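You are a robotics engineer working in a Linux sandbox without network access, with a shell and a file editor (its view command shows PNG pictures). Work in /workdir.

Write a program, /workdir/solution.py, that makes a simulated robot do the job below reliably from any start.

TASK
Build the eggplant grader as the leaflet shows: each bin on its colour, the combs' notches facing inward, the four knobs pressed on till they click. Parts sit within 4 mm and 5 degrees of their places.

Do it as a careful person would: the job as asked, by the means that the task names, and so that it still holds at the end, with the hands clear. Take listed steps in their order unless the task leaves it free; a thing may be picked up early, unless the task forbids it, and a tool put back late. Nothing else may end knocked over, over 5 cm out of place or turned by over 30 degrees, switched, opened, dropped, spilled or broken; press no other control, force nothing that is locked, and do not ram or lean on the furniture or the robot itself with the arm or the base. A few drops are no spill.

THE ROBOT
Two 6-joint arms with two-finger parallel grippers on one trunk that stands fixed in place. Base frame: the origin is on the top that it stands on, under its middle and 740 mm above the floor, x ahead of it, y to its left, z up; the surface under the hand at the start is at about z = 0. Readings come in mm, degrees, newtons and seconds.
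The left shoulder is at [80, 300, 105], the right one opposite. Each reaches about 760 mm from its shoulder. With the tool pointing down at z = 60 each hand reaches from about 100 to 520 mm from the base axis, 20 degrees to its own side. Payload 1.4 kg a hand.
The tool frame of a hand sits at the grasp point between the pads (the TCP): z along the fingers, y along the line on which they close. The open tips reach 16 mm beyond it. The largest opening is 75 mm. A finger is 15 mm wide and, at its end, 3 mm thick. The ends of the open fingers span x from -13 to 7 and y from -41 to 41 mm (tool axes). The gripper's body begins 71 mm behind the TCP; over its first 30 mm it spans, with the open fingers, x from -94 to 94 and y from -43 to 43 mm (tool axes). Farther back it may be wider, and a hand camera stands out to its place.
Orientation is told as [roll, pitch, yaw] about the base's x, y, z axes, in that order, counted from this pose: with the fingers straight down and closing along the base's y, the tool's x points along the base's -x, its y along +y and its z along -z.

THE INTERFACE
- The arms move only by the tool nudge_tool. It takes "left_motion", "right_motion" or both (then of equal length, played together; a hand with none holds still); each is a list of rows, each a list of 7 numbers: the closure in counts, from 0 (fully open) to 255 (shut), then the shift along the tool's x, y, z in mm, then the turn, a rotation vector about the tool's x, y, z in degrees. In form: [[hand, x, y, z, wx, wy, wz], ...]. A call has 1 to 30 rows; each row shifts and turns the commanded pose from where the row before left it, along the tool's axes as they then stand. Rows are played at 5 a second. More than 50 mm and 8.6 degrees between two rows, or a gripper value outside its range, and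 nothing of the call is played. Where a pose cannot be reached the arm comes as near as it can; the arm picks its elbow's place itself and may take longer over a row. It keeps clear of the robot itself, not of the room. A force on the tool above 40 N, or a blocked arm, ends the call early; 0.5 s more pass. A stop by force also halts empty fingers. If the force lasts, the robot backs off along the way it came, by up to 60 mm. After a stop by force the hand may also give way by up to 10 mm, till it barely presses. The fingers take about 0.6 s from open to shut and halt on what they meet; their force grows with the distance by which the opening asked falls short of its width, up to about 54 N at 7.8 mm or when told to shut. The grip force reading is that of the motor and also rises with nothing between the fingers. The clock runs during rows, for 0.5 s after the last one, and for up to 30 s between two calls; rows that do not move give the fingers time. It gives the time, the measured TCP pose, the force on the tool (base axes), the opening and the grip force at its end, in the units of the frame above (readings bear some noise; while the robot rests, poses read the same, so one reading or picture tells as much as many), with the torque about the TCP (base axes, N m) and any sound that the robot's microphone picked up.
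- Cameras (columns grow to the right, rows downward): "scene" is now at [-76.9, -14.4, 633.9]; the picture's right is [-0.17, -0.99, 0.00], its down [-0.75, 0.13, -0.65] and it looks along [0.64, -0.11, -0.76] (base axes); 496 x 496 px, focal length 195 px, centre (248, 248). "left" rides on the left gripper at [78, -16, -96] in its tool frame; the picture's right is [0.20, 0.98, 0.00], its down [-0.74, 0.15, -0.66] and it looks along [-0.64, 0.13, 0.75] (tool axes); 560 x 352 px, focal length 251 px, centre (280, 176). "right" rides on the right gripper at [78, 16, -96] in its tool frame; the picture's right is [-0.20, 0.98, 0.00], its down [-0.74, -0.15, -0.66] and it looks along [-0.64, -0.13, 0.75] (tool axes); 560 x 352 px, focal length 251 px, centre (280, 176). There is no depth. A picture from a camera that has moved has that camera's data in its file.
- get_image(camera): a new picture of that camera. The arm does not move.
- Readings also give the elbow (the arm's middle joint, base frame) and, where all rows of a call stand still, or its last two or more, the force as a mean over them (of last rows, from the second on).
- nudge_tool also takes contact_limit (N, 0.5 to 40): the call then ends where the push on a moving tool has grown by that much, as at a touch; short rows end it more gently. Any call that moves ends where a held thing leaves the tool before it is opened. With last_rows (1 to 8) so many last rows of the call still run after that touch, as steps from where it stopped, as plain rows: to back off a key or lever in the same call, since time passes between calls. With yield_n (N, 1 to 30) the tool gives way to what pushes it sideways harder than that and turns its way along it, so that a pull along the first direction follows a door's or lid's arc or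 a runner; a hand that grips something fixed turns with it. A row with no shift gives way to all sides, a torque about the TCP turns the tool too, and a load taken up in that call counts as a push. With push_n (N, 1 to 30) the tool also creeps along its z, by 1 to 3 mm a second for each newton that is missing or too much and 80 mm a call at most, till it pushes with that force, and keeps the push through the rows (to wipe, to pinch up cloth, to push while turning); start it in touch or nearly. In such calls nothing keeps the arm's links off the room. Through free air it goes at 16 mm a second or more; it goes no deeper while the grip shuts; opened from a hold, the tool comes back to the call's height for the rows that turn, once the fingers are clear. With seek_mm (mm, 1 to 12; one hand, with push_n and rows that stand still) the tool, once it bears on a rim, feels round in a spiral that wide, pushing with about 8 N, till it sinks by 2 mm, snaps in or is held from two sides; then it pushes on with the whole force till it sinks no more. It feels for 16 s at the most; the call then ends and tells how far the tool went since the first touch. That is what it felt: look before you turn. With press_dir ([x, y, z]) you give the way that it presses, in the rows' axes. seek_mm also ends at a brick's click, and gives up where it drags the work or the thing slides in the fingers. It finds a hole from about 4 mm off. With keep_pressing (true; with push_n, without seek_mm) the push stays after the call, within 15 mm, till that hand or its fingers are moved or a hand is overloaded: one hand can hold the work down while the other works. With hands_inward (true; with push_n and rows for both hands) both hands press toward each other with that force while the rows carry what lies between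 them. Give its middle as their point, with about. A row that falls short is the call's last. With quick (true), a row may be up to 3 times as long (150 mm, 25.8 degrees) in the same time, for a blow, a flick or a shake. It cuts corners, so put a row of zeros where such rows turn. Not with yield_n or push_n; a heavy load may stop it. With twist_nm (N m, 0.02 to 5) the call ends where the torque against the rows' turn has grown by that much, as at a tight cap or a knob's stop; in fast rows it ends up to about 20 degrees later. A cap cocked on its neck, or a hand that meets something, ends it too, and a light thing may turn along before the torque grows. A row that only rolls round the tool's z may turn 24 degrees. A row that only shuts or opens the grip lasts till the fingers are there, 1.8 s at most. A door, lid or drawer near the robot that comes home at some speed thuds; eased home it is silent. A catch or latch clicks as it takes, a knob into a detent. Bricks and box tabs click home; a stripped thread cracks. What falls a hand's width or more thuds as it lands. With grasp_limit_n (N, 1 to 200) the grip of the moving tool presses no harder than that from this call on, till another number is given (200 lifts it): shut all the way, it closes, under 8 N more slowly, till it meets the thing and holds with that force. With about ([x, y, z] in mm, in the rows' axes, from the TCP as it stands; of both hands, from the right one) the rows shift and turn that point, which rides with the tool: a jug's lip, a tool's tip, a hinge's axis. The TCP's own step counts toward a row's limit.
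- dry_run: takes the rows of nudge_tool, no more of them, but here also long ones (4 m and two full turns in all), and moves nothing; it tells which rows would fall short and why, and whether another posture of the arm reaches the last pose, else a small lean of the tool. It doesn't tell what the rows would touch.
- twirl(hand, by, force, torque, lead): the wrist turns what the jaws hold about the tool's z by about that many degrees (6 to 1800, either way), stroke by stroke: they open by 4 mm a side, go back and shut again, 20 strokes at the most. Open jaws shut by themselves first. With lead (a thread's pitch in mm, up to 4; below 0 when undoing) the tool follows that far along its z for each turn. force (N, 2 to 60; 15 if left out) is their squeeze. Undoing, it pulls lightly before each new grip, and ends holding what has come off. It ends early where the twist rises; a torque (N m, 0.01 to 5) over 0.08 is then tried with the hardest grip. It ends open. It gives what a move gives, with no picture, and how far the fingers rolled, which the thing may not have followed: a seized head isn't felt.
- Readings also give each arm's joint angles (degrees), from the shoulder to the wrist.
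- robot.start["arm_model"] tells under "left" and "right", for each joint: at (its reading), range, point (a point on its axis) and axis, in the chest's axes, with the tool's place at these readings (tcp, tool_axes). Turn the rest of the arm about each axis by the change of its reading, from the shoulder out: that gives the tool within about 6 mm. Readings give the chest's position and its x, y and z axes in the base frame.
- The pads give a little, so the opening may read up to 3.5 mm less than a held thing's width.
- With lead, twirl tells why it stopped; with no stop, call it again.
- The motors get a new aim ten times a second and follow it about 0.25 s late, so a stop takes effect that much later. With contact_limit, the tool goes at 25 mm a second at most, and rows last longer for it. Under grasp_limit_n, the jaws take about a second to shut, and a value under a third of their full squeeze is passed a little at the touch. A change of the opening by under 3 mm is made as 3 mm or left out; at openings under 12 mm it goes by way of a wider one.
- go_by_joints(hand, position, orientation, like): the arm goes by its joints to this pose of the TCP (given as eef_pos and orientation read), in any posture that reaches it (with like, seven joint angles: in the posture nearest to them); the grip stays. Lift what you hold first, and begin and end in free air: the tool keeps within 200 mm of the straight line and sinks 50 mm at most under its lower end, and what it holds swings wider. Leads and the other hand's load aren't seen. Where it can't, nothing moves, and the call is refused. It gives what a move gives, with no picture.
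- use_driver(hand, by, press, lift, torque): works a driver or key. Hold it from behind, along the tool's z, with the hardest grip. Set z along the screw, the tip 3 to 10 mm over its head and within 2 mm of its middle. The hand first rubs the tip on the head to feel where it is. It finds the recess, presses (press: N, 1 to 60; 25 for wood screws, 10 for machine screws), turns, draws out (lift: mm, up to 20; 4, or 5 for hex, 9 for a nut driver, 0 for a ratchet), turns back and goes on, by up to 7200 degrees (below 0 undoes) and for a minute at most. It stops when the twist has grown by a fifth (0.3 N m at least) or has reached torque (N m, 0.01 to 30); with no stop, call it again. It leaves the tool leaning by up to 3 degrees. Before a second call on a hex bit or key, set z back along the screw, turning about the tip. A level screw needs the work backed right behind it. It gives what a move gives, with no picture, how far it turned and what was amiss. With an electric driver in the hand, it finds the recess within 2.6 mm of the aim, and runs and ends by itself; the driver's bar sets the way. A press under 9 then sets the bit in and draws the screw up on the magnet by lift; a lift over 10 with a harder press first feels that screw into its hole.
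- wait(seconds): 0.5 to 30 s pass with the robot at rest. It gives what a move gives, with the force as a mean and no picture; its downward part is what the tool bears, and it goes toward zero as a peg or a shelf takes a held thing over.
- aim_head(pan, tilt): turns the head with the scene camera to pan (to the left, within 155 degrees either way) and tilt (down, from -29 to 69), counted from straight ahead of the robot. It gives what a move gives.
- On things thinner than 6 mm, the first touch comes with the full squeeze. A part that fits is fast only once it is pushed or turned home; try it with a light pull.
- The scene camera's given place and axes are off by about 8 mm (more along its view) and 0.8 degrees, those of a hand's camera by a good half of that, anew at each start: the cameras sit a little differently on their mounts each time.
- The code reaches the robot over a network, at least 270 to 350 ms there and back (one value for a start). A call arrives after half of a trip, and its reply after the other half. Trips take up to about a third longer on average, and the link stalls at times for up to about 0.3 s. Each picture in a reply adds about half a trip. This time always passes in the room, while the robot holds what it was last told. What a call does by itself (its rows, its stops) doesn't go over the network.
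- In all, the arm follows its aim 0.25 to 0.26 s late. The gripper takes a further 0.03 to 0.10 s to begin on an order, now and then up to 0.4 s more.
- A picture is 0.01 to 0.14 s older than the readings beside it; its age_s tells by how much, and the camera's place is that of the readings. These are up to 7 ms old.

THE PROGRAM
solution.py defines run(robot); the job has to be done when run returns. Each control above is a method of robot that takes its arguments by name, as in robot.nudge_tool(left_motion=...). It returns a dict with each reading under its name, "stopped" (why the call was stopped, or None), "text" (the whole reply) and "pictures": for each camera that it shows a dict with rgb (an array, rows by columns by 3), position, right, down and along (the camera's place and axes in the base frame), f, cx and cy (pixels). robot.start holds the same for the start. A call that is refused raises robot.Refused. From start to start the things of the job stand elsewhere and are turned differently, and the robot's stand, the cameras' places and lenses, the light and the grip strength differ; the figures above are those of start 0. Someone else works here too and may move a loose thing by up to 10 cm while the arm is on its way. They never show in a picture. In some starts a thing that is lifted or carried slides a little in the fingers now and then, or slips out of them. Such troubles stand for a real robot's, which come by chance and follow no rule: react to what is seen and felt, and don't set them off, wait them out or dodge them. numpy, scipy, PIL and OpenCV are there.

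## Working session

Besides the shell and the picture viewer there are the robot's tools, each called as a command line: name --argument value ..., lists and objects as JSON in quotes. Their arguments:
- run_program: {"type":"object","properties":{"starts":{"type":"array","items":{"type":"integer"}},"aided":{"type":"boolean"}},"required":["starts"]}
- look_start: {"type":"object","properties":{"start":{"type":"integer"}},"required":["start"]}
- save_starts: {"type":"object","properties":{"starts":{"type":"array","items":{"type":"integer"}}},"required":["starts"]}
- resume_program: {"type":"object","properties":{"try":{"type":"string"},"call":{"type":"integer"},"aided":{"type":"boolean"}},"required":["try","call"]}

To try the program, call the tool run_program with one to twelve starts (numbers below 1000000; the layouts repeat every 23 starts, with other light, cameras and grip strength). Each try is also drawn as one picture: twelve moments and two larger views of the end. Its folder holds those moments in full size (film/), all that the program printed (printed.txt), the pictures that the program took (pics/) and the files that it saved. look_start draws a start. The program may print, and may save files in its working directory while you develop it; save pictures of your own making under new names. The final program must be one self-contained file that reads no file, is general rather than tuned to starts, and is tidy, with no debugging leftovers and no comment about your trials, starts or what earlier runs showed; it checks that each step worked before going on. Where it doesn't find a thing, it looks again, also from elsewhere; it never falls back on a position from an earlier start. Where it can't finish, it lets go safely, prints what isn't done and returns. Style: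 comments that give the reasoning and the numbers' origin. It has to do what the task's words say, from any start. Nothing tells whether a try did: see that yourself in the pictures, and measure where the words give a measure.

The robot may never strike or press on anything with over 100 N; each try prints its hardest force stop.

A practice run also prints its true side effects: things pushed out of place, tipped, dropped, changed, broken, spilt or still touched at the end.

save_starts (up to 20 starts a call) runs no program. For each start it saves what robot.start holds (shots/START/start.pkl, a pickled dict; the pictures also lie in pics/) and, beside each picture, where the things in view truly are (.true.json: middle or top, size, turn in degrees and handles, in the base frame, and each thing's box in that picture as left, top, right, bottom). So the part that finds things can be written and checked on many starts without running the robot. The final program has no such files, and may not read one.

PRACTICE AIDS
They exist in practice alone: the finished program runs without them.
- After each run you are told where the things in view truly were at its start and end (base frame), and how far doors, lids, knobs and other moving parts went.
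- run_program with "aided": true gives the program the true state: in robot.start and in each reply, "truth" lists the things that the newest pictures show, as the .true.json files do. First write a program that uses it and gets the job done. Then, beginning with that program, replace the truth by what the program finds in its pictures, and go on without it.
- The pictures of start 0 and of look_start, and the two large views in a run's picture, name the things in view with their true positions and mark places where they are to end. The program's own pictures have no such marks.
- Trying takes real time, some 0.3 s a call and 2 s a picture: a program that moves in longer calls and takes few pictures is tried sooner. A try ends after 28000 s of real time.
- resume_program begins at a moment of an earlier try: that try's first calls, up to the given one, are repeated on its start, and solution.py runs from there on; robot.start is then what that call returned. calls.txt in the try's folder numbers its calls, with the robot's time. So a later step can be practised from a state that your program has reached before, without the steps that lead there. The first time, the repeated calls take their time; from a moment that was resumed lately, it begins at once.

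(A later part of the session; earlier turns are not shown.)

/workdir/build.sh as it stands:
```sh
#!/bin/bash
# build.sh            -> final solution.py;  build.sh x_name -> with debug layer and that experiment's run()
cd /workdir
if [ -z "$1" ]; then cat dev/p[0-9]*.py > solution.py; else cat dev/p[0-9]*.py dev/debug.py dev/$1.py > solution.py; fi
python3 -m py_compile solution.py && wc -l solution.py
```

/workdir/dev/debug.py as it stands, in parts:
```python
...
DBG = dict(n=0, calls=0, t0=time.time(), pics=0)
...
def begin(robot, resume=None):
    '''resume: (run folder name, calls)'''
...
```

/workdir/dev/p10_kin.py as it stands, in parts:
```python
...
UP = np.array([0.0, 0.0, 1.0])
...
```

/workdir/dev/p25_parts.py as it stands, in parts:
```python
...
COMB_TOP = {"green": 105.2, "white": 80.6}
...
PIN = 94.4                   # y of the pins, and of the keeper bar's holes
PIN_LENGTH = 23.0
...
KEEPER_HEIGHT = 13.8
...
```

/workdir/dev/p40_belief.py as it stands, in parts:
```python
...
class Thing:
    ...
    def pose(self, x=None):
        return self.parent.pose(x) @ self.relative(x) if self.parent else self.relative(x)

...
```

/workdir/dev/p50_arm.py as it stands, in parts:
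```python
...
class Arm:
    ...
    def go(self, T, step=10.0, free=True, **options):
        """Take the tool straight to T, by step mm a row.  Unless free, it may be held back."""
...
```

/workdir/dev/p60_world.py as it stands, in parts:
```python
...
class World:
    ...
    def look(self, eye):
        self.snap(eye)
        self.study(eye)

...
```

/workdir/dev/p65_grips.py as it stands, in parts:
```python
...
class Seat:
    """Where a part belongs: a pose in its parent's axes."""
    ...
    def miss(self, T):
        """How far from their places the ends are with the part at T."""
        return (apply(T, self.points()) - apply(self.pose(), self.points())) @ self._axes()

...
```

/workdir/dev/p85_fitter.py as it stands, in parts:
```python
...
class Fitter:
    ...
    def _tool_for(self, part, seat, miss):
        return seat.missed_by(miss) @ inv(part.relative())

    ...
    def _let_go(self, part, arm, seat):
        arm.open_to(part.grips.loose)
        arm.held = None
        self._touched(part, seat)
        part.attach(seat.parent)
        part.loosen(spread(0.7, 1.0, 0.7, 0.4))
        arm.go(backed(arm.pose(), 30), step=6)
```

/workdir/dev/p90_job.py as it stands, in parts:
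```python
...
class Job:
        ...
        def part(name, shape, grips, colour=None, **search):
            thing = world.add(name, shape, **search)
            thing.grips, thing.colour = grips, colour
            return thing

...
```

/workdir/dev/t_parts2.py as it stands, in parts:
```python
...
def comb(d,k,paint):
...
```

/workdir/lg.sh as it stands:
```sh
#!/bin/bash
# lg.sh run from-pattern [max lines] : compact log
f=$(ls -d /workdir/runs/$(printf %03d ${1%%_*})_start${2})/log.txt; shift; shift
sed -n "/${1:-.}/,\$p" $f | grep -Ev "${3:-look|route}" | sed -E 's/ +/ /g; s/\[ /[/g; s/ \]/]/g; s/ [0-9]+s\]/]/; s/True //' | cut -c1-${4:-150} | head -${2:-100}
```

```bash
cd /workdir; cat dev/p25_parts.py; cat dev/p30_vision.py
```

```text
# ---------------------------------------------------------------------------
# The robot's body and the parts.  Sizes in mm, measured in close pictures.
# ---------------------------------------------------------------------------

FULL_OPENING = 75.0
TIP = 16.0                   # the fingers end this far beyond the TCP
PINCH = 9.0                  # and hold best this far beyond it


@lru_cache(maxsize=200)
def gripper_shape(opening):
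    """Two fins, straight on the camera's side (+x), and the body."""
    shape = Shape()
    for side in (-1, 1):
        def at(x, out, z):
            return np.array([x, side * (opening / 2 + out), z])

        tip_in, tip_out, tip_back = at(6.1, -0.3, 14.5), at(6.1, 2.6, 14.5), at(-5.4, -0.3, 14.5)
        knee_in, knee_out, knee_back = at(6.2, 1.25, -12.2), at(6.2, 7.3, -12.2), at(-32.2, 1.25, -12.2)
        root_in, root_out, root_back = at(6.4, 3.45, -50), at(6.4, 22.8, -50), at(-94, 3.45, -50)
        shape.solid([tip_in, tip_out, tip_back, knee_in, knee_out, knee_back], "robot")
        shape.solid([knee_in, knee_out, knee_back, root_in, root_out, root_back, at(-94, 3, -42)], "robot")
        shape.box((-94, 7), (root_in[1], root_out[1] + side), (-75, -50), "robot")
        shape.line([root_in, knee_in, tip_in, tip_out, knee_out, 0.1 * knee_out + 0.9 * root_out])
        shape.line([tip_in, tip_back, knee_back])
    shape.box((-94, 12), (-45, 45), (-100, -60), "robot")
    return shape


@lru_cache(maxsize=200)
def hand_balls(hand, opening):
    """Balls (x, y, z, radius; tool axes) that cover the hand.  Points on the fingers come last."""
    side = 1 if hand == "right" else -1
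    balls = [(88, 16 * side, -108, 27), (55, 12 * side, -112, 14), (30, 9 * side, -112, 14),
             (5, 6 * side, -112, 14), (-44, 0, -112, 36), (-44, 0, -148, 36), (-84, 0, -102, 22)]
    balls += [(x, y, -75, 26) for x in (-76, -44, -12) for y in (-24, 24)]
    balls += [(x, k * (opening / 2 + out), -60, 15) for x, out in ((-5, 12), (-40, 8), (-80, 2)) for k in (-1, 1)]
    # The fin's edges as (x, outward from the pad, z): closely dotted where it goes between parts
    lower = [(7, 7.5, -12), (6.5, 2.8, TIP), (-6, 2, TIP), (-32, 3, -12), (-15, 6, -12)]
    inner = [(7, 1, -12), (6.5, 0, TIP), (-6, 0, TIP), (-32, 1, -12)]
    upper = [(7, 12, -22), (7, 23, -50), (-40, 13, -42), (-94, 6, -40), (-60, 4, -28), (-40, 3, -18)]
    fin = np.r_[dotted(lower, 5), dotted(inner, 6), dotted(upper, 14)]
    for k in (-1, 1):
        balls += [(x, k * (opening / 2 + out), z, 0) for x, out, z in fin]
    return np.array(balls, float)


LINK_BALLS = 18              # how many balls link_balls gives; the first 7 reach up to the elbow


def link_balls(points, axes):
    """Balls (..., n, 4) that cover an arm's links, from the foot outward, given its chain."""
    foot, shoulder, elbow, wrist, cross = np.moveaxis(points, -2, 0)[:5]
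    bulge = np.cross(unit(wrist - elbow), axes[..., 2, :])      # the forearm is cranked to this side
    motor = -axes[..., 4, :]           # the motor of joint 5 stands out along its axis
    balls = [(foot + 35 * UP, 48), (foot + 100 * UP, 52)]
    balls += [(shoulder + s * (elbow - shoulder), r) for s, r in ((0.2, 38), (0.4, 36), (0.6, 38), (0.8, 44), (1, 52))]
    balls += [(elbow + s * (wrist - elbow) + h * bulge, r) for s, h, r in
              ((0.08, 45, 54), (0.25, 48, 50), (0.4, 38, 38), (0.55, 28, 36), (0.7, 19, 36), (0.85, 10, 40), (1, 0, 44))]
    balls += [((cross + wrist) / 2, 38), (cross, 38), (cross + 68 * motor, 42), ((cross + wrist) / 2 + 50 * motor, 38)]
    return np.stack([np.concatenate([p, np.full_like(p[..., :1], r)], -1) for p, r in balls], -2)


def stand_shape():
    """The head's pole, which leans back, and the plates that the arms stand on."""
    shape = Shape()
    shape.box((-35, 65), (-50, 50), (0, 30), "robot")
    shape.solid(np.r_[box_corners((-20, 45), (-32, 32), [30]), box_corners((-200, -130), (-32, 32), [450])], "robot")
    for x, y, _ in ARM_AXIS.values():
        shape.box((x - 40, x + 40), (y - 104, y + 104), (0, 10), "robot")
    return shape


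# The base's own axes: x from the yellow end to the blue end, y away from the labels.
# Every part has 1 mm of play to each side in its place.
BOARD = 12.0                 # top of the board
RIB_HEIGHT = 5.0             # of the ribs around the bins
RAIL_TOP = 32.0
CELLS = {"yellow": -91.05, "orange": -30.35, "red": 30.35, "blue": 91.05}
SLOT = 139.2                 # x of each comb's middle


def base_shape():
    shape = Shape()
    shape.block((-163, 163), (-114, 114), (0, BOARD), "wood")
    shape.rectangle((-163, 163), (-114, 114), 0)
    shape.mark((-163, 163), (-114, 114), (6,), "wood", 7, 4)
    for colour, x in CELLS.items():
        for half, y in ((24.1, (-68.3, 68.3)), (27.1, (-110.1, -86.1))):
            shape.box((x - half, x + half), y, (BOARD, BOARD + 0.2), colour)
            shape.rectangle((x - half, x + half), y, BOARD + 0.2)
        shape.mark((x - 24, x + 24), (-110, 68), (BOARD,), colour, 9, 2)
    for x in (-60.7, 0, 60.7):
        shape.box((x - 1.5, x + 1.5), (-75.3, 75.3), (BOARD, BOARD + RIB_HEIGHT), "wood")
    for side in (-1, 1):
        shape.box((-122, 122), (side * 76.3, side * 82.3), (BOARD, BOARD + RIB_HEIGHT), "wood")
        x = side * SLOT
        for k in (-1, 1):
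            shape.block((x + k * 9.3, x + k * 15.0), (-80, 80), (BOARD, RAIL_TOP), "wood")
            shape.block((x - 11.4, x + 11.4), (k * 105.3, k * 112), (BOARD, RAIL_TOP), "wood")
    return shape


BIN_HEIGHT = 40.0
BIN_RIM = (28.1, 75.4)       # half sizes at the rim and at the foot
BIN_FOOT = (25.5, 72.5)


def bin_shape(colour):
    shape = Shape()
    levels = [(*BIN_RIM, BIN_HEIGHT), (*BIN_FOOT, 0)]
    shape.box((-BIN_FOOT[0], BIN_FOOT[0]), (-BIN_FOOT[1], BIN_FOOT[1]), (0, 4), colour)
    for side in (-1, 1):
        walls = [(inward, end) for inward in (0, 1.3) for end in (-1, 1)]
        shape.solid([(side * (x - t), k * (y - 2), z) for x, y, z in levels for t, k in walls], colour)
        shape.solid([(k * (x - 2), side * (y - t), z) for x, y, z in levels for t, k in walls], colour)
        for x, y, z in levels:         # the corners are rounded
            wall = 1.3 * side * (z > 0)
            shape.rims.append(((side * x, 6 - y, z), (side * x, y - 6, z), (wall, 0, 0)))
            shape.rims.append(((6 - x, side * y, z), (x - 6, side * y, z), (0, wall, 0)))
    shape.mark((-27, 27), (-74, 74), (4, 20, 36), colour, 7, 4)
    return shape


# A comb's own axes: y along it, x to the side on which its pockets are open.
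COMB_TOP = {"green": 105.2, "white": 80.6}
POCKETS = {"green": (-46.1, -15.4, 15.4, 46.1), "white": (-76.0, -25.2, 25.2, 76.0)}
POCKET_DEPTH = 12.4
POCKET_BACK = -4.75
PIN = 94.4                   # y of the pins, and of the keeper bar's holes
PIN_LENGTH = 23.0


def comb_shape(colour):
    shape = Shape()
    top, floor = COMB_TOP[colour], COMB_TOP[colour] - POCKET_DEPTH
    shape.box((-8, 8), (-104, 104), (0, floor), colour)
    shape.box((-8, POCKET_BACK), (-104, 104), (floor, top), colour)
    shape.line([(8, -104, top), (-8, -104, top), (-8, 104, top), (8, 104, top)])
    shape.uprights((-8, 8), (-104, 104), (0, top))
    shape.rectangle((-8, 8), (-104, 104), 0)
    cuts = [-104] + [y + k * 6.5 for y in POCKETS[colour] for k in (-1, 1)] + [104]
    for a, b in zip(cuts[::2], cuts[1::2]):
        shape.box((POCKET_BACK, 8), (a, b), (floor, top), colour)
        shape.line([(8, a, top), (8, b, top)])
    for a, b in zip(cuts[1::2], cuts[2::2]):
        shape.line([(8, a, top), (POCKET_BACK, a, top), (POCKET_BACK, b, top), (8, b, top),
                    (8, b, floor), (8, a, floor)], closed=True)
    for y in (-PIN, PIN):
        shape.post(0, y, (top, top + PIN_LENGTH), 2.7, "steel")
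    # The white comb's sides can be as grey as the table; only its top stands out.
    shape.mark((-8, 8), (-104, 104), (top - 2,) if colour == "white" else (top - 40, top - 3), colour, 6, 4)
    if colour == "green":
        shape.marks += [(colour, (12, top - 3), (0, k * 96, 0), (0, k * 112, 0)) for k in (-1, 1, -1, 1)]
    return shape


HOLDER_FLOOR = 8.0


def holder_shape():
    shape = Shape()
    shape.block((-50, 50), (-90, 90), (0, HOLDER_FLOOR), "brown")
    for side in (-1, 1):
        for x in ((-46, -36.5), (-17.5, 17.5), (36.5, 46)):
            shape.box(x, (side * 62, side * 76), (HOLDER_FLOOR, 22), "brown")
    shape.mark((-50, 50), (-90, 90), (HOLDER_FLOOR,), "black", 6, 2)
    return shape


ROD_HALF = 143.0             # a rod lies along its own y
ROD_RADIUS = 5.0
RACK_SLOTS = (-46.2, -15.4, 15.4, 46.2)
RACK_HEIGHT = 18.0           # of the rods' axes


def rod_shape():
    shape = Shape()
    ends = [ring((0, 0, y), ROD_RADIUS)[:, [0, 2, 1]] for y in (-ROD_HALF, ROD_HALF)]
    shape.solid(np.concatenate(ends), "steel")
    shape.rounds.append((np.array([0, -ROD_HALF, 0]), np.array([0, ROD_HALF, 0]), ROD_RADIUS))
    for end in ends:
        shape.line(end, closed=True)
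    shape.mark((-5, 5), (-ROD_HALF, ROD_HALF), (0,), "steel", 7, 4)
    return shape


def rack_shape():
    shape = Shape()
    shape.block((-11, 11), (-84.4, 84.4), (0, 4.5), "brown")
    width, floor, top = (-61.3, 61.3), RACK_HEIGHT - ROD_RADIUS, 17.5
    cuts = np.sort(np.r_[width, np.add.outer(RACK_SLOTS, (-5.6, 5.6)).ravel()])
    for y in ((-98.2, -84.4), (84.4, 98.2)):
        shape.box(width, y, (0, floor), "brown")
        shape.rectangle(width, y, 0)
        shape.uprights(width, y, (0, top))
        shape.rectangle(width, y, top)
        for x in zip(cuts[::2], cuts[1::2]):
            shape.box(x, y, (floor, top), "brown")
    return shape


KEEPER_HEIGHT = 13.8


def keeper_shape():
    shape = Shape()
    shape.block((-8, 8), (-104, 104), (0, KEEPER_HEIGHT), "black")
    shape.rectangle((-8, 8), (-104, 104), 0)
    for y in (-PIN, PIN):              # a hole looks like a darker disc
        shape.solid(np.r_[ring((0, y, KEEPER_HEIGHT), 3.55), ring((0, y, KEEPER_HEIGHT + 0.1), 3.55)], "robot")
        shape.line(ring((0, y, KEEPER_HEIGHT), 3.55), closed=True)
    shape.mark((-8, 8), (-104, 104), (4, 11), "black", 6, 4)
    return shape


KNOB_RADIUS = 9.35
KNOB_HEIGHT = 18.0
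KNOB_SHOULDER = 15.8         # where its chamfer begins


def knob_shape():
    shape = Shape()
    shape.post(0, 0, (0, KNOB_SHOULDER), KNOB_RADIUS, "red")
    shape.solid(np.r_[ring((0, 0, KNOB_SHOULDER), KNOB_RADIUS), ring((0, 0, KNOB_HEIGHT), 7)], "red")
    for z in (0, KNOB_SHOULDER):
        shape.line(ring((0, 0, z), 1.02 * KNOB_RADIUS, 12), closed=True)
    shape.marks = [("red", (5, 13), 3 * p, 16 * p) for p in ring((0, 0, 0), 1, 8)]
    return shape


def leaflet_shape():
    """A sheet of 420 x 300 on a wedge of 60 degrees; the origin is the middle of its lower edge."""
    def at(y, up):
        return np.array([0.5 * up, y, 0.866 * up])

    shape = Shape()
    shape.solid([p for y in (-210, 210) for p in (at(y, 0), at(y, 300), (150, y, 0))], "white")
    shape.line([at(-210, 120), at(-210, 0), at(210, 0), at(210, 120)])
    pairs = [(at(y, 12), (-12, y, 0)) for y in np.linspace(-190, 190, 6)]
    pairs += [(at(k * 196, up), at(k * 224, up)) for up in (12, 25) for k in (-1, 1)]
    # Its eight drawings tell it from the foot of a wall.
    pairs += [(at(y, up + 55), at(y, up)) for y in (-152, -50, 50, 152) for up in (55, 183)]
    shape.marks = [("white", (0,), *pair) for pair in pairs]
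    return shape


# ---------------------------------------------------------------------------
# Pictures: colours, edges, and fitting shapes to them
# ---------------------------------------------------------------------------

# A colour is told by log(R/G) and log(B/G) against the grey of the room.  Light and shade change
# how far out it lies there, but hardly its direction.
# paint: (direction in degrees, its spread, least and greatest distance from grey)
HUES = {"wood": (-60, 11, 0.22, 0.75), "yellow": (-82, 8, 0.65, 9), "orange": (-51, 9, 0.68, 9),
        "red": (-8, 15, 0.45, 9), "blue": (130, 22, 0.3, 9), "green": (-146, 20, 0.3, 9),
        "brown": (-50, 25, 0.1, 0.6)}
GREY_REACH = 0.2             # greys lie within this distance of the room's grey
POINT_NOISE = 0.5            # pixels: scatter of a point on an edge
EDGE_NOISE = 0.2             # pixels: error that all points of an edge share
CREASE_NOISE = 0.6           # the same for an edge within one tone, which a chamfer or a glint shifts
UNSEEN_MARK = 0.2            # a hidden mark scores more than one that is seen to be missing


def ramp(x, low, high):
    return np.clip((x - low) / (high - low), 0.0, 1.0)


class Picture:
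    """A picture with its camera."""

    def __init__(self, data):
        self.rgb = np.asarray(data["rgb"], np.float32)
        self.height, self.width = self.rgb.shape[:2]
        self.f = data["f"]
        self.centre = np.array([data["cx"], data["cy"]]) - 0.5      # pixel middles are at halves
        axes = np.array([data["right"], data["down"], data["along"]]).T
        self.camera = pose(data["position"], Rotation.from_matrix(axes).as_matrix())
        pixels = self.rgb[::3, ::3].reshape(-1, 3)
        level = pixels.max(1)
        greys = pixels[(np.ptp(pixels, axis=1) < 0.22 * level) & (level > 70) & (level < 235)]
        grey = np.median(greys if len(greys) > 200 else pixels, axis=0)
        self.balance = grey[1] / grey
        self.grey = grey[1]

    def project(self, points):
        """Pixels of points given in the camera's axes."""
        return self.centre + self.f * points[..., :2] / np.maximum(points[..., 2:], 1e-3)

    def rays(self, pixels):
        pixels = np.asarray(pixels, float)
        return np.concatenate([(pixels - self.centre) / self.f, np.ones_like(pixels[..., :1])], -1)

    def silhouette(self, corners):
        """Polygon that a convex solid covers; corners behind the camera are drawn in front of it."""
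        pixels = self.project(np.maximum(corners, [-np.inf, -np.inf, 8]))
        return cv2.convexHull(np.round(pixels).astype(np.int32))

    def inside(self, pixels, border=2):
        return ((pixels >= border) & (pixels <= [self.width - 1 - border, self.height - 1 - border])).all(-1)

    def colours(self, pixels):
        flat_pixels = pixels.reshape(len(pixels), -1, 2).astype(np.float32)
        values = cv2.remap(self.rgb, flat_pixels[..., 0], flat_pixels[..., 1], cv2.INTER_CUBIC,
                           borderMode=cv2.BORDER_REPLICATE)
        return np.maximum(values, 0).reshape(pixels.shape[:-1] + (3,))

    def like(self, paint, colours=None):
        """How well colours (default: all pixels) fit a paint, from 0 to 1."""
        c = (self.rgb if colours is None else colours) * self.balance + 4.0
        a, b = np.log(c[..., 0] / c[..., 1]), np.log(c[..., 2] / c[..., 1])
        strength = np.hypot(a, b)
        if paint in HUES:
            hue, spread, least, most = HUES[paint]
            off = wrap(np.degrees(np.arctan2(b, a)) - hue) / spread
            return (np.exp(-0.5 * off ** 4) * ramp(strength, 0.7 * least, 1.1 * least)
                    * ramp(strength, 1.3 * most, 0.95 * most))
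        fit = ramp(strength, 1.7 * GREY_REACH, 0.8 * GREY_REACH)
        light = c[..., 1] / self.grey
        if paint in ("black", "robot"):
            return fit * ramp(light, 0.95, 0.65)
        return fit * ramp(light, 0.25, 0.45)

    def standing_out(self, paint):
        """A map that is higher by about 1 on that paint than on the table beside it."""
        if paint in HUES:
            return self.like(paint)
        # Things are lighter or darker than the table by a factor of e ** 0.4 or more.
        light = np.log(self.rgb.mean(2) + 8) / 0.4
        colourful = np.max([self.like(hue) for hue in HUES if hue != "brown"], 0)
        return (-light if paint == "black" else light) - 1.5 * colourful


class Outline:
    """The points on the edges of bodies that a camera should see."""

    SPACING = 5.0                # pixels between points along an edge

    def __init__(self, picture, bodies, wanted, balls):
        """bodies: [(shape, pose in the camera)]; wanted: their numbers; balls: what else hides."""
        self.picture = picture
        self._sample(bodies, wanted)
        self._keep(~behind_balls(self.points, balls))
        self._drop_hidden(bodies)
        _, edge, counts = np.unique(self.body * 1000 + self.edge, return_inverse=True, return_counts=True)
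        self.fellows = counts[edge]
        # Shading shifts all points of an edge alike, so a long edge is worth less than their sum.
        self.faint = TONE[self.sides[0]] == TONE[self.sides[1]]
        self.variance = POINT_NOISE ** 2 + self.fellows * np.where(self.faint, CREASE_NOISE, EDGE_NOISE) ** 2

    def _keep(self, rows):
        for name in ("body", "edge", "local", "points", "pixels", "across"):
            setattr(self, name, getattr(self, name)[rows])

    def _sample(self, bodies, wanted):
        pic, columns = self.picture, []
        for number in wanted:
            shape, T = bodies[number]
            edges = shape.outline(inv(T)[:3, 3])
            ends = apply(T, edges)
            # Steps that look equally long from where each edge is nearest
            nearest = np.maximum(ends[..., 2].min(1), 0.5 * ends[..., 2].mean(1)).clip(40)
            length = np.linalg.norm(ends[:, 1] - ends[:, 0], axis=1) * pic.f / nearest
            on_screen = np.linalg.norm(np.diff(pic.project(ends), axis=1)[:, 0], axis=1)
            counts = np.maximum(np.minimum(length, on_screen) / self.SPACING, 1).astype(int)
            edge = np.repeat(np.arange(len(edges)), counts)
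            share = (np.arange(len(edge)) - np.repeat(np.cumsum(counts) - counts, counts) + 0.5) / counts[edge]
            step = edges[edge, 1] - edges[edge, 0]
            local = edges[edge, 0] + share[:, None] * step
            columns.append((np.full(len(edge), number), edge, local, apply(T, local),
                            apply(T, local + 0.1 * unit(step))))
        self.body, self.edge, self.local, self.points, ahead = map(np.concatenate, zip(*columns))
        self.pixels = pic.project(self.points)
        along = unit(pic.project(ahead) - self.pixels)
        self.across = np.c_[-along[:, 1], along[:, 0]]
        self._keep((self.points[:, 2] > 20) & pic.inside(self.pixels, 4))

    def _drop_hidden(self, bodies):
        """Keep points in plain view where the paint, the face or the depth changes across the edge."""
        n = len(self.pixels)
        offsets = np.array([0.0, -1.2, 1.2, -4.0, 4.0])
        rays = self.picture.rays(self.pixels + offsets[:, None, None] * self.across)
        depth, paint, normal, owner = (v.reshape((5, n) + v.shape[1:]) for v in cast(bodies, rays.reshape(-1, 3)))
        z = self.points[:, 2]
        in_view = depth[0] > z - 1.5 - 0.004 * z
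        # Something else in front and close by may lie a little off where it is believed to be.
        in_view &= ~((owner[1:] != self.body) & (depth[1:] < z - 15)).any(0)
        with np.errstate(invalid="ignore"):
            changes = ((paint[1] != paint[2]) | ((normal[1] * normal[2]).sum(1) < 0.85)
                       | (np.abs(depth[1] - depth[2]) > 25))
        rows = in_view & changes & ((owner[1] == self.body) | (owner[2] == self.body))
        self.sides = paint[1:3, rows]
        self._keep(rows)

    def offsets(self, poses):
        """How far across its edge each point has moved with the bodies at these poses (pixels)."""
        T = np.asarray(poses)[self.body]
        points = np.einsum("nij,nj->ni", T[:, :3, :3], self.local) + T[:, :3, 3]
        return ((self.picture.project(points) - self.pixels) * self.across).sum(1)

    def information(self, rows, frame):
        """What those points tell about a common shift (mm) and turn (degrees) in frame's axes."""
        p, across = self.points[rows], self.across[rows]
        slope = np.c_[across, -(across * p[:, :2]).sum(1) / p[:, 2]] * self.picture.f / p[:, 2:]
        slope = slope @ frame[:3, :3]
        J = np.c_[slope, np.radians(np.cross(apply(inv(frame), p), slope))]
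        return J.T @ (J / self.variance[rows, None])


class Matches(Outline):
    """Those points, each with the picture's edges that it may be."""

    CHOICES = 3

    def search(self, reach):
        """Find the steps in colour across each point, and rate them by the colours on both sides."""
        pic, n = self.picture, len(self.pixels)
        self.found = np.zeros((n, self.CHOICES))
        self.quality = np.zeros((n, self.CHOICES))
        if n == 0:
            return
        s = np.arange(-reach - 4, reach + 4.01, 0.5)
        along = np.c_[self.across[:, 1], -self.across[:, 0]]
        grid = (self.pixels[:, None, None] + s[None, :, None, None] * self.across[:, None, None]
                + np.array([-1.6, -0.8, 0, 0.8, 1.6])[None, None, :, None] * along[:, None, None])
        profile = pic.colours(grid).mean(2)
        slope = np.linalg.norm(gaussian_filter1d(profile, 1.5, axis=1, order=1), axis=2) * 2
        smooth = gaussian_filter1d(profile, 1.2, axis=1)
        side = [np.roll(smooth, 4, 1), np.roll(smooth, -4, 1)]        # 2 px before and beyond
        fits = np.ones((2, 2) + slope.shape)                          # [paint's side, colour's side]
        for k in range(2):
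            for number in np.unique(self.sides[k]):
                rows = self.sides[k] == number
                for j in range(2):
                    fits[k, j, rows] = pic.like(PAINTS[number], side[j][rows])
        # What is believed to be table may be any other thing in the room.
        floor = np.where(self.sides == PAINT["table"], 0.3, 0.05)[..., None]
        rating = np.maximum(fits[0, 0], floor[0]) * np.maximum(fits[1, 1], floor[1])
        vivid = np.isin(self.sides, [PAINT[p] for p in HUES if p != "brown"])
        differ = self.sides[0] != self.sides[1]
        for k in range(2):
            rows = differ & vivid[k]
            rating[rows] *= 1 - 0.9 * fits[k, 1 - k, rows]
        dark = np.isin(self.sides, [PAINT["black"], PAINT["robot"]])
        rising = np.sign(side[1].sum(2) - side[0].sum(2))
        rating[rising * (dark[0].astype(int) - dark[1])[:, None] < 0] *= 0.1
        contrast = slope / (smooth.mean(2) + 40)
        rating *= ramp(contrast, 0.012, 0.1)
        left, right = np.roll(slope, 1, 1), np.roll(slope, -1, 1)
        peak = (slope > left) & (slope >= right) & (np.abs(s) <= reach) & pic.inside(grid[:, :, 2])
        place = s + 0.25 * (right - left) / np.maximum(2 * slope - left - right, 1e-6)
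        rating = np.where(peak, rating, 0)
        best = np.argsort(-rating, axis=1)[:, :self.CHOICES]
        self.quality = np.take_along_axis(rating, best, 1)
        self.found = np.take_along_axis(np.where(peak, place, 0), best, 1)

    def assign(self, offsets, blur):
        """The likeliest offset of each point, and how sure it is that it has found its edge."""
        odds = self.quality * np.exp(-0.5 * ((self.found - offsets[:, None]) / blur[:, None]) ** 2)
        total = odds.sum(1)
        return (odds * self.found).sum(1) / np.maximum(total, 1e-12), total / (total + 0.08)


class Fit:
    """Parameters w, of unit spread about 0 beforehand, that lay bodies on the edges in a picture.

    place(w) gives the poses of all shapes in the camera; worth tells how much each of them counts.
    Each point first takes any edge within blur pixels, or its own uncertainty; then ever nearer ones.
    """

    FINAL_BLUR = 0.8

    def __init__(self, picture, shapes, worth, balls, place, w, blur):
        size = len(w)
        for count in range(4):
            matches = Matches(picture, list(zip(shapes, place(w))), np.nonzero(worth)[0], balls)
            variance = matches.variance / worth[matches.body]
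            J = jacobian(lambda v: matches.offsets(place(v)), w)
            leeway = 1 + 2.5 * np.linalg.norm(J, axis=1)
            blur = min(blur, leeway.max(initial=1))
            fine = blur < 1.5
            matches.search(int(2 * blur) + 2)
            for _ in range(4):
                now = matches.offsets(place(w))
                aim, sure = matches.assign(now, np.minimum(blur, leeway))
                weight = sure / np.maximum(variance, (0.6 * np.minimum(blur, leeway)) ** 2)
                H = J.T @ (J * weight[:, None]) + np.eye(size)
                w = w + np.linalg.solve(H, J.T @ (weight * (aim - now)) - w)
                blur = max(0.75 * blur, self.FINAL_BLUR)
            if fine and count:
                break
        self.w, self.cov, self.matches = w, np.linalg.inv(H), matches
        self.sure = matches.assign(matches.offsets(place(w)), np.ones(len(J)))[1]

    def support(self, bodies):
        """How many points of these bodies were in view, and what share of their edges was found.

        Short edges count nearly as much as long ones: only they show a slide along the long ones.
        """
        rows = np.isin(self.matches.body, bodies)
        weight = (self.matches.fellows ** -0.6 * np.where(self.matches.faint, 0.4, 1))[rows]
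        return int(rows.sum()), float(weight @ self.sure[rows] / max(weight.sum(), 1e-9))


def jacobian(function, x, step=1e-3):
    y = function(x)
    return np.array([(function(x + step * e) - y) / step for e in np.eye(len(x))]).T.reshape(len(y), len(x))


def search(picture, camera, marks, hidden, area, grain, period):
    """The likeliest level poses (score, x, y, yaw) of a thing with these marks, best first.

    The picture is laid on level planes at the marks' heights.  Where all heights of a mark show its
    paint, there is the thing's footprint, from whichever side it is seen.  hidden(paint, height)
    masks pixels that tell nothing; area is ((x from, to), (y from, to)); period is that of its yaw.
    """
    points = np.array([mark[2:] for mark in marks], float)[..., :2]
    radius = np.linalg.norm(points, axis=2).max()
    pad = int(radius / grain) + 2
    xs, ys = (np.arange(a - pad * grain, b + (pad + 1) * grain, grain) for a, b in area)
    plane = np.stack(np.meshgrid(xs, ys, 0.0, indexing="ij"), -1)[:, :, 0]
    standing_out = lru_cache(picture.standing_out)

    @lru_cache
    def footprint(paint, heights):
        values = np.where(hidden(paint, min(heights)), np.nan, standing_out(paint)).astype(np.float32)
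        layers = []
        for z in heights:
            seen = apply(inv(camera), plane + z * UP)
            pixels = np.where(seen[..., 2:] > 30, picture.project(seen), -9).astype(np.float32)
            layers.append(cv2.remap(values, pixels[..., 0], pixels[..., 1], cv2.INTER_LINEAR, borderValue=np.nan))
        return np.fmin.reduce(layers)

    maps = [[footprint(paint, tuple(round(p[2] + z) for z in heights)) for p in pair] for paint, heights, *pair in marks]
    size = len(xs) - 2 * pad, len(ys) - 2 * pad
    best, best_yaw = np.full(size, -1.0, np.float32), np.zeros(size)
    for yaw in np.linspace(0, period, int(np.radians(period) * radius / (1.4 * grain)) + 1, endpoint=False):
        steps = np.round(points @ rot("z", yaw)[:2, :2].T / grain).astype(int) + pad
        score = np.zeros(size, np.float32)
        for layers, pair in zip(maps, steps):
            on, beside = (layer[i:i + size[0], j:j + size[1]] for layer, (i, j) in zip(layers, pair))
            contrast = np.clip(on - beside, -0.3, 1)
            score += np.where(np.isnan(contrast), UNSEEN_MARK, contrast)
        best_yaw[score > best] = yaw
        best = np.maximum(best, score)
    best /= len(marks)
    peaks = []
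    for _ in range(5):
        i, j = np.unravel_index(best.argmax(), size)
        peaks.append((float(best[i, j]), xs[i + pad], ys[j + pad], best_yaw[i, j]))
        cv2.circle(best, (int(j), int(i)), int(14 / grain), -1.0, -1)
    return peaks


def best_guess(picture, marks, place, size, random):
    """Parameters w, of unit spread, for which the pose place(w) lays marks on their paint.

    Coarser than a Fit but not misled by the wrong edges: it draws ever closer around the best draws.
    """
    points = np.array([[point + np.mean(heights) * UP for point in pair] for _, heights, *pair in marks])
    paints = np.array([mark[0] for mark in marks])
    maps = {paint: cv2.GaussianBlur(picture.standing_out(paint).astype(np.float32), (0, 0), 2) for paint in set(paints)}

    def pixels(w):
        return picture.project(apply(place(w), points)).ravel()

    mean, width = np.zeros(size), 1.3 * np.eye(size)
    for _ in range(5):
        steps = random.normal(size=(1500, size)) @ width.T
        at = (pixels(mean) + steps @ jacobian(pixels, mean).T).reshape(len(steps), -1, 2, 2).astype(np.float32)
        score = -0.05 * ((mean + steps) ** 2).sum(1)
        for paint, values in maps.items():
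            on, beside = (cv2.remap(values, *np.moveaxis(at[:, paints == paint, k], -1, 0), cv2.INTER_LINEAR,
                                    borderValue=np.nan) for k in (0, 1))
            score += np.nan_to_num(np.clip(on - beside, -0.3, 1), nan=UNSEEN_MARK).sum(1)
        best = steps[np.argsort(-score)[:40]]
        mean, width = mean + best.mean(0), np.linalg.cholesky(np.cov(best.T) + 1e-3 * np.eye(size))
    return mean
```

```bash
cd /workdir; ./lg.sh 22 0 "INSTALL knob" 40 "route|TRUE"; sed -n 560,575p runs/022_start0/calls.txt | cut -c1-200
```

```text
[536 p60] INSTALL knob [487.5 -321.2 0.] -> [431.3 -253.9 106.1]
[536 p60] move right cost 1.6 direct lean 15 grasp [0. 0. 10.5] lean 15
[540 p61] look right leaflet base greenco whiteco rodrest rod keeperb keeperb knob knob knob 
[541 p61] go right err [0.1 -0.6 0.9 -0. -0.1 -0.1] F [0.8 0.4 1.] w 36.1
[542 p62] look right leaflet base whiteco keeperb keeperb knob knob 
[543 p62] go right err [0.1 0.8 0.4 0.1 0.2 -0.] F [-1.1 0.3 -0.3] w 36.1
[544 p62] go right err [0.7 0.1 1. 0. 0.1 0.1] F [0.7 -0.5 -0.3] w 36.1
[545 p62] go right err [0.4 -0.4 0.1 0.1 0.2 -0.] F [1.1 0.3 0.7] w 36.1
[546 p62] held width 17.8 [-0.5 -0.1 -0.3 0.3 -0. -0.1]
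[547 p62] go right err [-1. 0.7 -1.5 -0. 0.3 -0.] F [-0.6 -0.2 -0.5] w 17.8
[548 p63] look right leaflet base greenco whiteco keeperb keeperb knob knob knob 
[550 p64] look right leaflet bluebin whiteco rod keeperb knob knob knob 
[553 p65] look left orangeb redbin bluebin whiteco rod rod rod rod keeperb knob 
[554 p65] go right err [-0.7 1. -1.7 0.2 0.2 0.1] F [1.2 0.5 0.8] w 17.8
[555 p66] look right leaflet redbin bluebin whiteco rod keeperb knob knob knob 
[556 p67] look left orangeb redbin bluebin whiteco rod rod rod rod keeperb knob 
[557 p67] go right err [0.7 -0.6 -1.1 0. -0.1 -0.1] F [0.9 0.1 0.3] w 17.8
[558 p67] go right err [-1. 0.4 -1. -0. 0.2 0.1] F [-1.2 -1. -0.3] w 17.8
[559 p67] go right err [-0.5 -0.9 -1. -0. 0.2 -0.] F [-0.1 0.6 -0.9] w 17.8
[560 p67] go right err [0.7 0.7 2.3 0.1 -0.2 0.1] F [-1.2 0. -0.2] w 17.8
[561 p67] go right err [0.2 -1. -1.3 -0.3 -0.1 -0.1] F [1.7 0.2 0.2] w 17.8
[562 p67] go right err [-0.5 0.3 -0.2 -0. 0.2 -0.] F [-1.4 0.3 -0.1] w 17.8
[563 p67] go right err [-0.3 0.1 -0. -0. 0.1 -0.] F [-0.7 -0.5 -0.4] w 17.8
[564 p68] look left orangeb redbin bluebin whiteco rod rod rod rod keeperb knob 
[564 p68] hover 0 aim [0. 0. 11.2] is [0. 0.4 11.3]
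[565 p68] go right err [-0.2 -0.3 0.7 -0.1 -0. -0.] F [1.2 -0.8 0.3] w 17.8
[566 p69] look left orangeb redbin bluebin whiteco rod rod rod rod keeperb knob 
[566 p69] ENDS IN 1 [-0.3 0.1 3.3]
[567 p69] go right err [0. -0.2 1.7 -0.2 -0.1 0.] F [0.4 0.1 0.6] w 17.8
[568 p69] go right err [-0. -0.6 0.6 -0.2 0.1 -0.1] F [-0.9 0.2 0.2] w 17.8
[569 p69] go right err [-0.2 -0.1 1. 0.1 -0.3 0.] F [1. 0.1 1.7] w 17.8
[571 p69] go right err [0.6 -0.1 -2. 0. -0. 0.] F [0.5 -1.2 -0.8] w 26.8
[572 p70] look right leaflet redbin bluebin whiteco rod keeperb knob knob knob 
[573 p71] look left redbin bluebin whiteco rod rod rod rod keeperb knob 
[574 p71] go right err [-0.2 -0.1 1.1 0. -0.3 0.] F [-1.4 0.1 -0.3] w 26.8
[574 p71] SITS knob [-0.2 0.1 0.4]
[574 p71] INSTALL knob [237.9 -568.7 -0.1] -> [237.6 20.2 132.]
[574 p71] move right cost 2.0 direct lean 30 grasp [0. 0. 10.5] lean 30
[580 p72] look right knob 
[581 p72] go right err [0.2 -1. 1.1 -0.1 0. -0.2] F [-0.1 0.6 0.6] w 35.9
560 1144.9 s nudge_tool
561 1146.3 s nudge_tool
562 1147.7 s nudge_tool
563 1149.2 s nudge_tool
564 1149.5 s get_image
565 1152.7 s nudge_tool
566 1153.0 s get_image
567 1156.0 s nudge_tool
568 1157.4 s nudge_tool
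569 1159.0 s nudge_tool
570 1160.6 s nudge_tool
571 1162.9 s nudge_tool
572 1163.2 s get_image
573 1163.9 s get_image
574 1166.6 s nudge_tool
575 1174.7 s nudge_tool
```

```bash
cd /workdir; cat > dev/x_press.py <<'EOF'
def run(robot):
    job = begin(robot, ('022_start0', 566, 69))
    w = job.world; arm = w.arms[1]; part = arm.held; comb = job.combs[1]
    seats = [Seat(comb, pose((0, y, COMB_TOP[comb.colour] + KEEPER_HEIGHT)), PIN_LENGTH - KEEPER_HEIGHT, [((0, 0, 0), comb)]) for y in (-PIN, PIN)]
    seat = min(seats, key=lambda s: np.abs(s.miss(part.pose())).max())
    f = job.fitter
    try:
        for F in (0, 3, 6, 9, 12, 15, 18, 21, 24, 27, 30, 33, 36):
            arm.push = -F * UP
            arm.go(f._tool_for(part, seat, np.zeros((1, 3))), step=3, free=False)
            r = DBG['last']
            extra = [l for l in r['text'].split('\n') if not l.startswith(('left_', 'right_', 'chest', 'head', 't:'))]
            print(F, seat.miss(part.pose()).ravel(), arm.force, r['right_ft_torque'], arm.width, r['right_finger_force'], r['stopped'], [k for k in r if not k.startswith(('left', 'right'))] if F == 0 else '', extra)
            if 'click' in r['text']: break
        w.look(w.arms[0]); print(seat.miss(part.pose()).ravel())
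        arm.push = 0 * UP
        arm.go(f._tool_for(part, seat, np.zeros((1, 3))), step=3, free=False)
        w.look(w.arms[0]); print(seat.miss(part.pose()).ravel(), arm.force)
        f._let_go(part, arm, seat)
        w.look(w.arms[0]); w.look(arm); print(seat.miss(part.pose()).ravel(), arm.force)
    except Exception:
        print(traceback.format_exc()[-500:])
EOF
./build.sh x_press
```

```text
2627 solution.py
```

resume_program --try "022_start0" --call 566 --aided true

```text
start 0: the program ran to its end; ended at 1185 s after 20 calls; force stops 0; side effects: none; picture: runs/023_start0/film.png
truly, at the start (base frame, mm): grader base middle [340.0, -113.0, 16.0], turned -90.0 degrees; size bin middle [221.0, -436.0, 20.0], turned 83.0 degrees; size bin middle [313.0, -337.0, 20.0], turned -99.0 degrees; size bin middle [372.0, -554.0, 20.0], turned -86.0 degrees; size bin middle [535.0, -525.0, 20.0], turned 28.0 degrees; tall comb middle [294.0, 179.0, 72.0], turned -82.0 degrees; keeper bar middle [291.0, 252.0, 7.0], turned -93.0 degrees; short comb middle [302.0, 125.0, 60.0], turned -82.0 degrees; keeper bar middle [228.0, 321.0, 7.0], turned 79.0 degrees; grading rod middle [522.0, 238.0, 18.0], turned 176.0 degrees; grading rod middle [553.0, 236.0, 18.0], turned 176.0 degrees; grading rod middle [584.0, 234.0, 18.0], turned 176.0 degrees; grading rod middle [615.0, 232.0, 18.0], turned 176.0 degrees; push knob middle [490.0, -319.0, 9.0], turned 126.0 degrees; push knob middle [240.0, -563.0, 9.0], turned 131.0 degrees; push knob middle [489.0, -131.0, 9.0], turned 65.0 degrees
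truly, at the end (base frame, mm): grader base middle [340.0, -113.0, 16.0], turned -90.0 degrees; size bin middle [341.0, -22.0, 32.0], turned 90.0 degrees; size bin middle [340.0, -83.0, 32.0], turned -90.0 degrees; size bin middle [342.0, -146.0, 32.0], turned 90.0 degrees; size bin middle [342.0, -204.0, 32.0], turned 90.0 degrees; tall comb middle [339.0, 25.0, 76.0], turned -90.0 degrees; keeper bar middle [338.0, 25.0, 124.0], turned -90.0 degrees; short comb middle [341.0, -252.0, 64.0], turned -89.0 degrees; keeper bar middle [341.0, -252.0, 99.0], turned -89.0 degrees; grading rod middle [277.0, -116.0, 97.0], turned 26.0 degrees; grading rod middle [360.0, -113.0, 97.0], turned 151.0 degrees; grading rod middle [319.0, -113.0, 98.0], turned 149.0 degrees; grading rod middle [400.0, -112.0, 97.0], turned 155.0 degrees; push knob middle [435.0, -251.0, 116.0], turned 67.0 degrees; push knob middle [240.0, -563.0, 9.0], turned 131.0 degrees; push knob middle [489.0, -131.0, 9.0], turned 65.0 degrees
0 [-0.4  0.3 -0.6] [-1.2  0.9 -0.4] [0.02, -0.05, 0.01] 17.8 54.1 None ['stopped', 'text', 't', 'chest position', 'chest axes', 'head pan, tilt', 'truth', 'pictures'] ["right joints allow a turn about the tool's z of: [120.0, -120.0]"]
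3 [-0.6  0.4 -0.7] [0.9 0.5 2.7] [-0.04, 0.01, 0.0] 17.8 54.0 None  ["right joints allow a turn about the tool's z of: [120.0, -120.0]"]
6 [ 0.   0.6 -1.1] [-0.6  0.4  4.8] [0.0, 0.0, -0.01] 17.8 53.8 None  ["right joints allow a turn about the tool's z of: [120.0, -120.0]"]
9 [-0.5  0.7 -1.3] [-0.5  0.1  6.5] [-0.02, -0.01, 0.02] 17.8 54.0 None  ["right joints allow a turn about the tool's z of: [120.0, -120.0]"]
12 [ 0.2  0.9 -1.7] [-0.2 -0.2 10. ] [-0.01, 0.01, -0.01] 17.8 53.9 None  ["right joints allow a turn about the tool's z of: [120.0, -120.0]"]
15 [-0.5  0.9 -2.2] [-0.8 -1.  12.4] [-0.03, 0.01, -0.02] 17.8 54.0 None  ["right joints allow a turn about the tool's z of: [120.0, -120.0]"]
18 [-0.   1.  -2.6] [ 0.2  0.2 16.2] [0.0, -0.01, -0.01] 17.8 53.8 None  ["right joints allow a turn about the tool's z of: [120.0, -120.0]"]
21 [-0.7  0.9 -4.1] [ 0.2  0.6 18.2] [0.0, -0.01, -0.04] 17.8 53.8 None  ["right joints allow a turn about the tool's z of: [120.0, -120.0]", 'heard: snap']
24 [-0.2  1.1 -4.3] [ 0.5  0.  20.4] [-0.04, 0.02, -0.01] 17.8 54.2 None  ["right joints allow a turn about the tool's z of: [120.0, -120.0]"]
27 [-0.1  1.7 -4.9] [-0.7 -0.9 21.5] [0.01, -0.07, -0.02] 17.8 53.8 None  ["right joints allow a turn about the tool's z of: [120.0, -120.0]"]
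30 [-0.4  2.8 -7.5] [ 0.5 -0.2 25.6] [-0.02, -0.1, 0.02] 17.8 54.0 None  ["right joints allow a turn about the tool's z of: [120.0, -120.0]"]
33 [ -0.8   3.  -10.3] [-0.7 -0.3 27.2] [-0.07, -0.09, 0.02] 17.8 54.4 None  ["right joints allow a turn about the tool's z of: [120.0, -120.0]"]
36 [ -0.8   3.1 -10.8] [-0.2 -0.4 30.6] [-0.05, -0.12, 0.01] 17.8 54.3 None  ["right joints allow a turn about the tool's z of: [120.0, -120.0]"]
[ -0.9   3.1 -10.8]
[-0.3  0.1 -0.7] [-0.5 -0.1 -2.5]
[-0.2  0.2  0.1] [-0.5 -0.2 -0.3]
```

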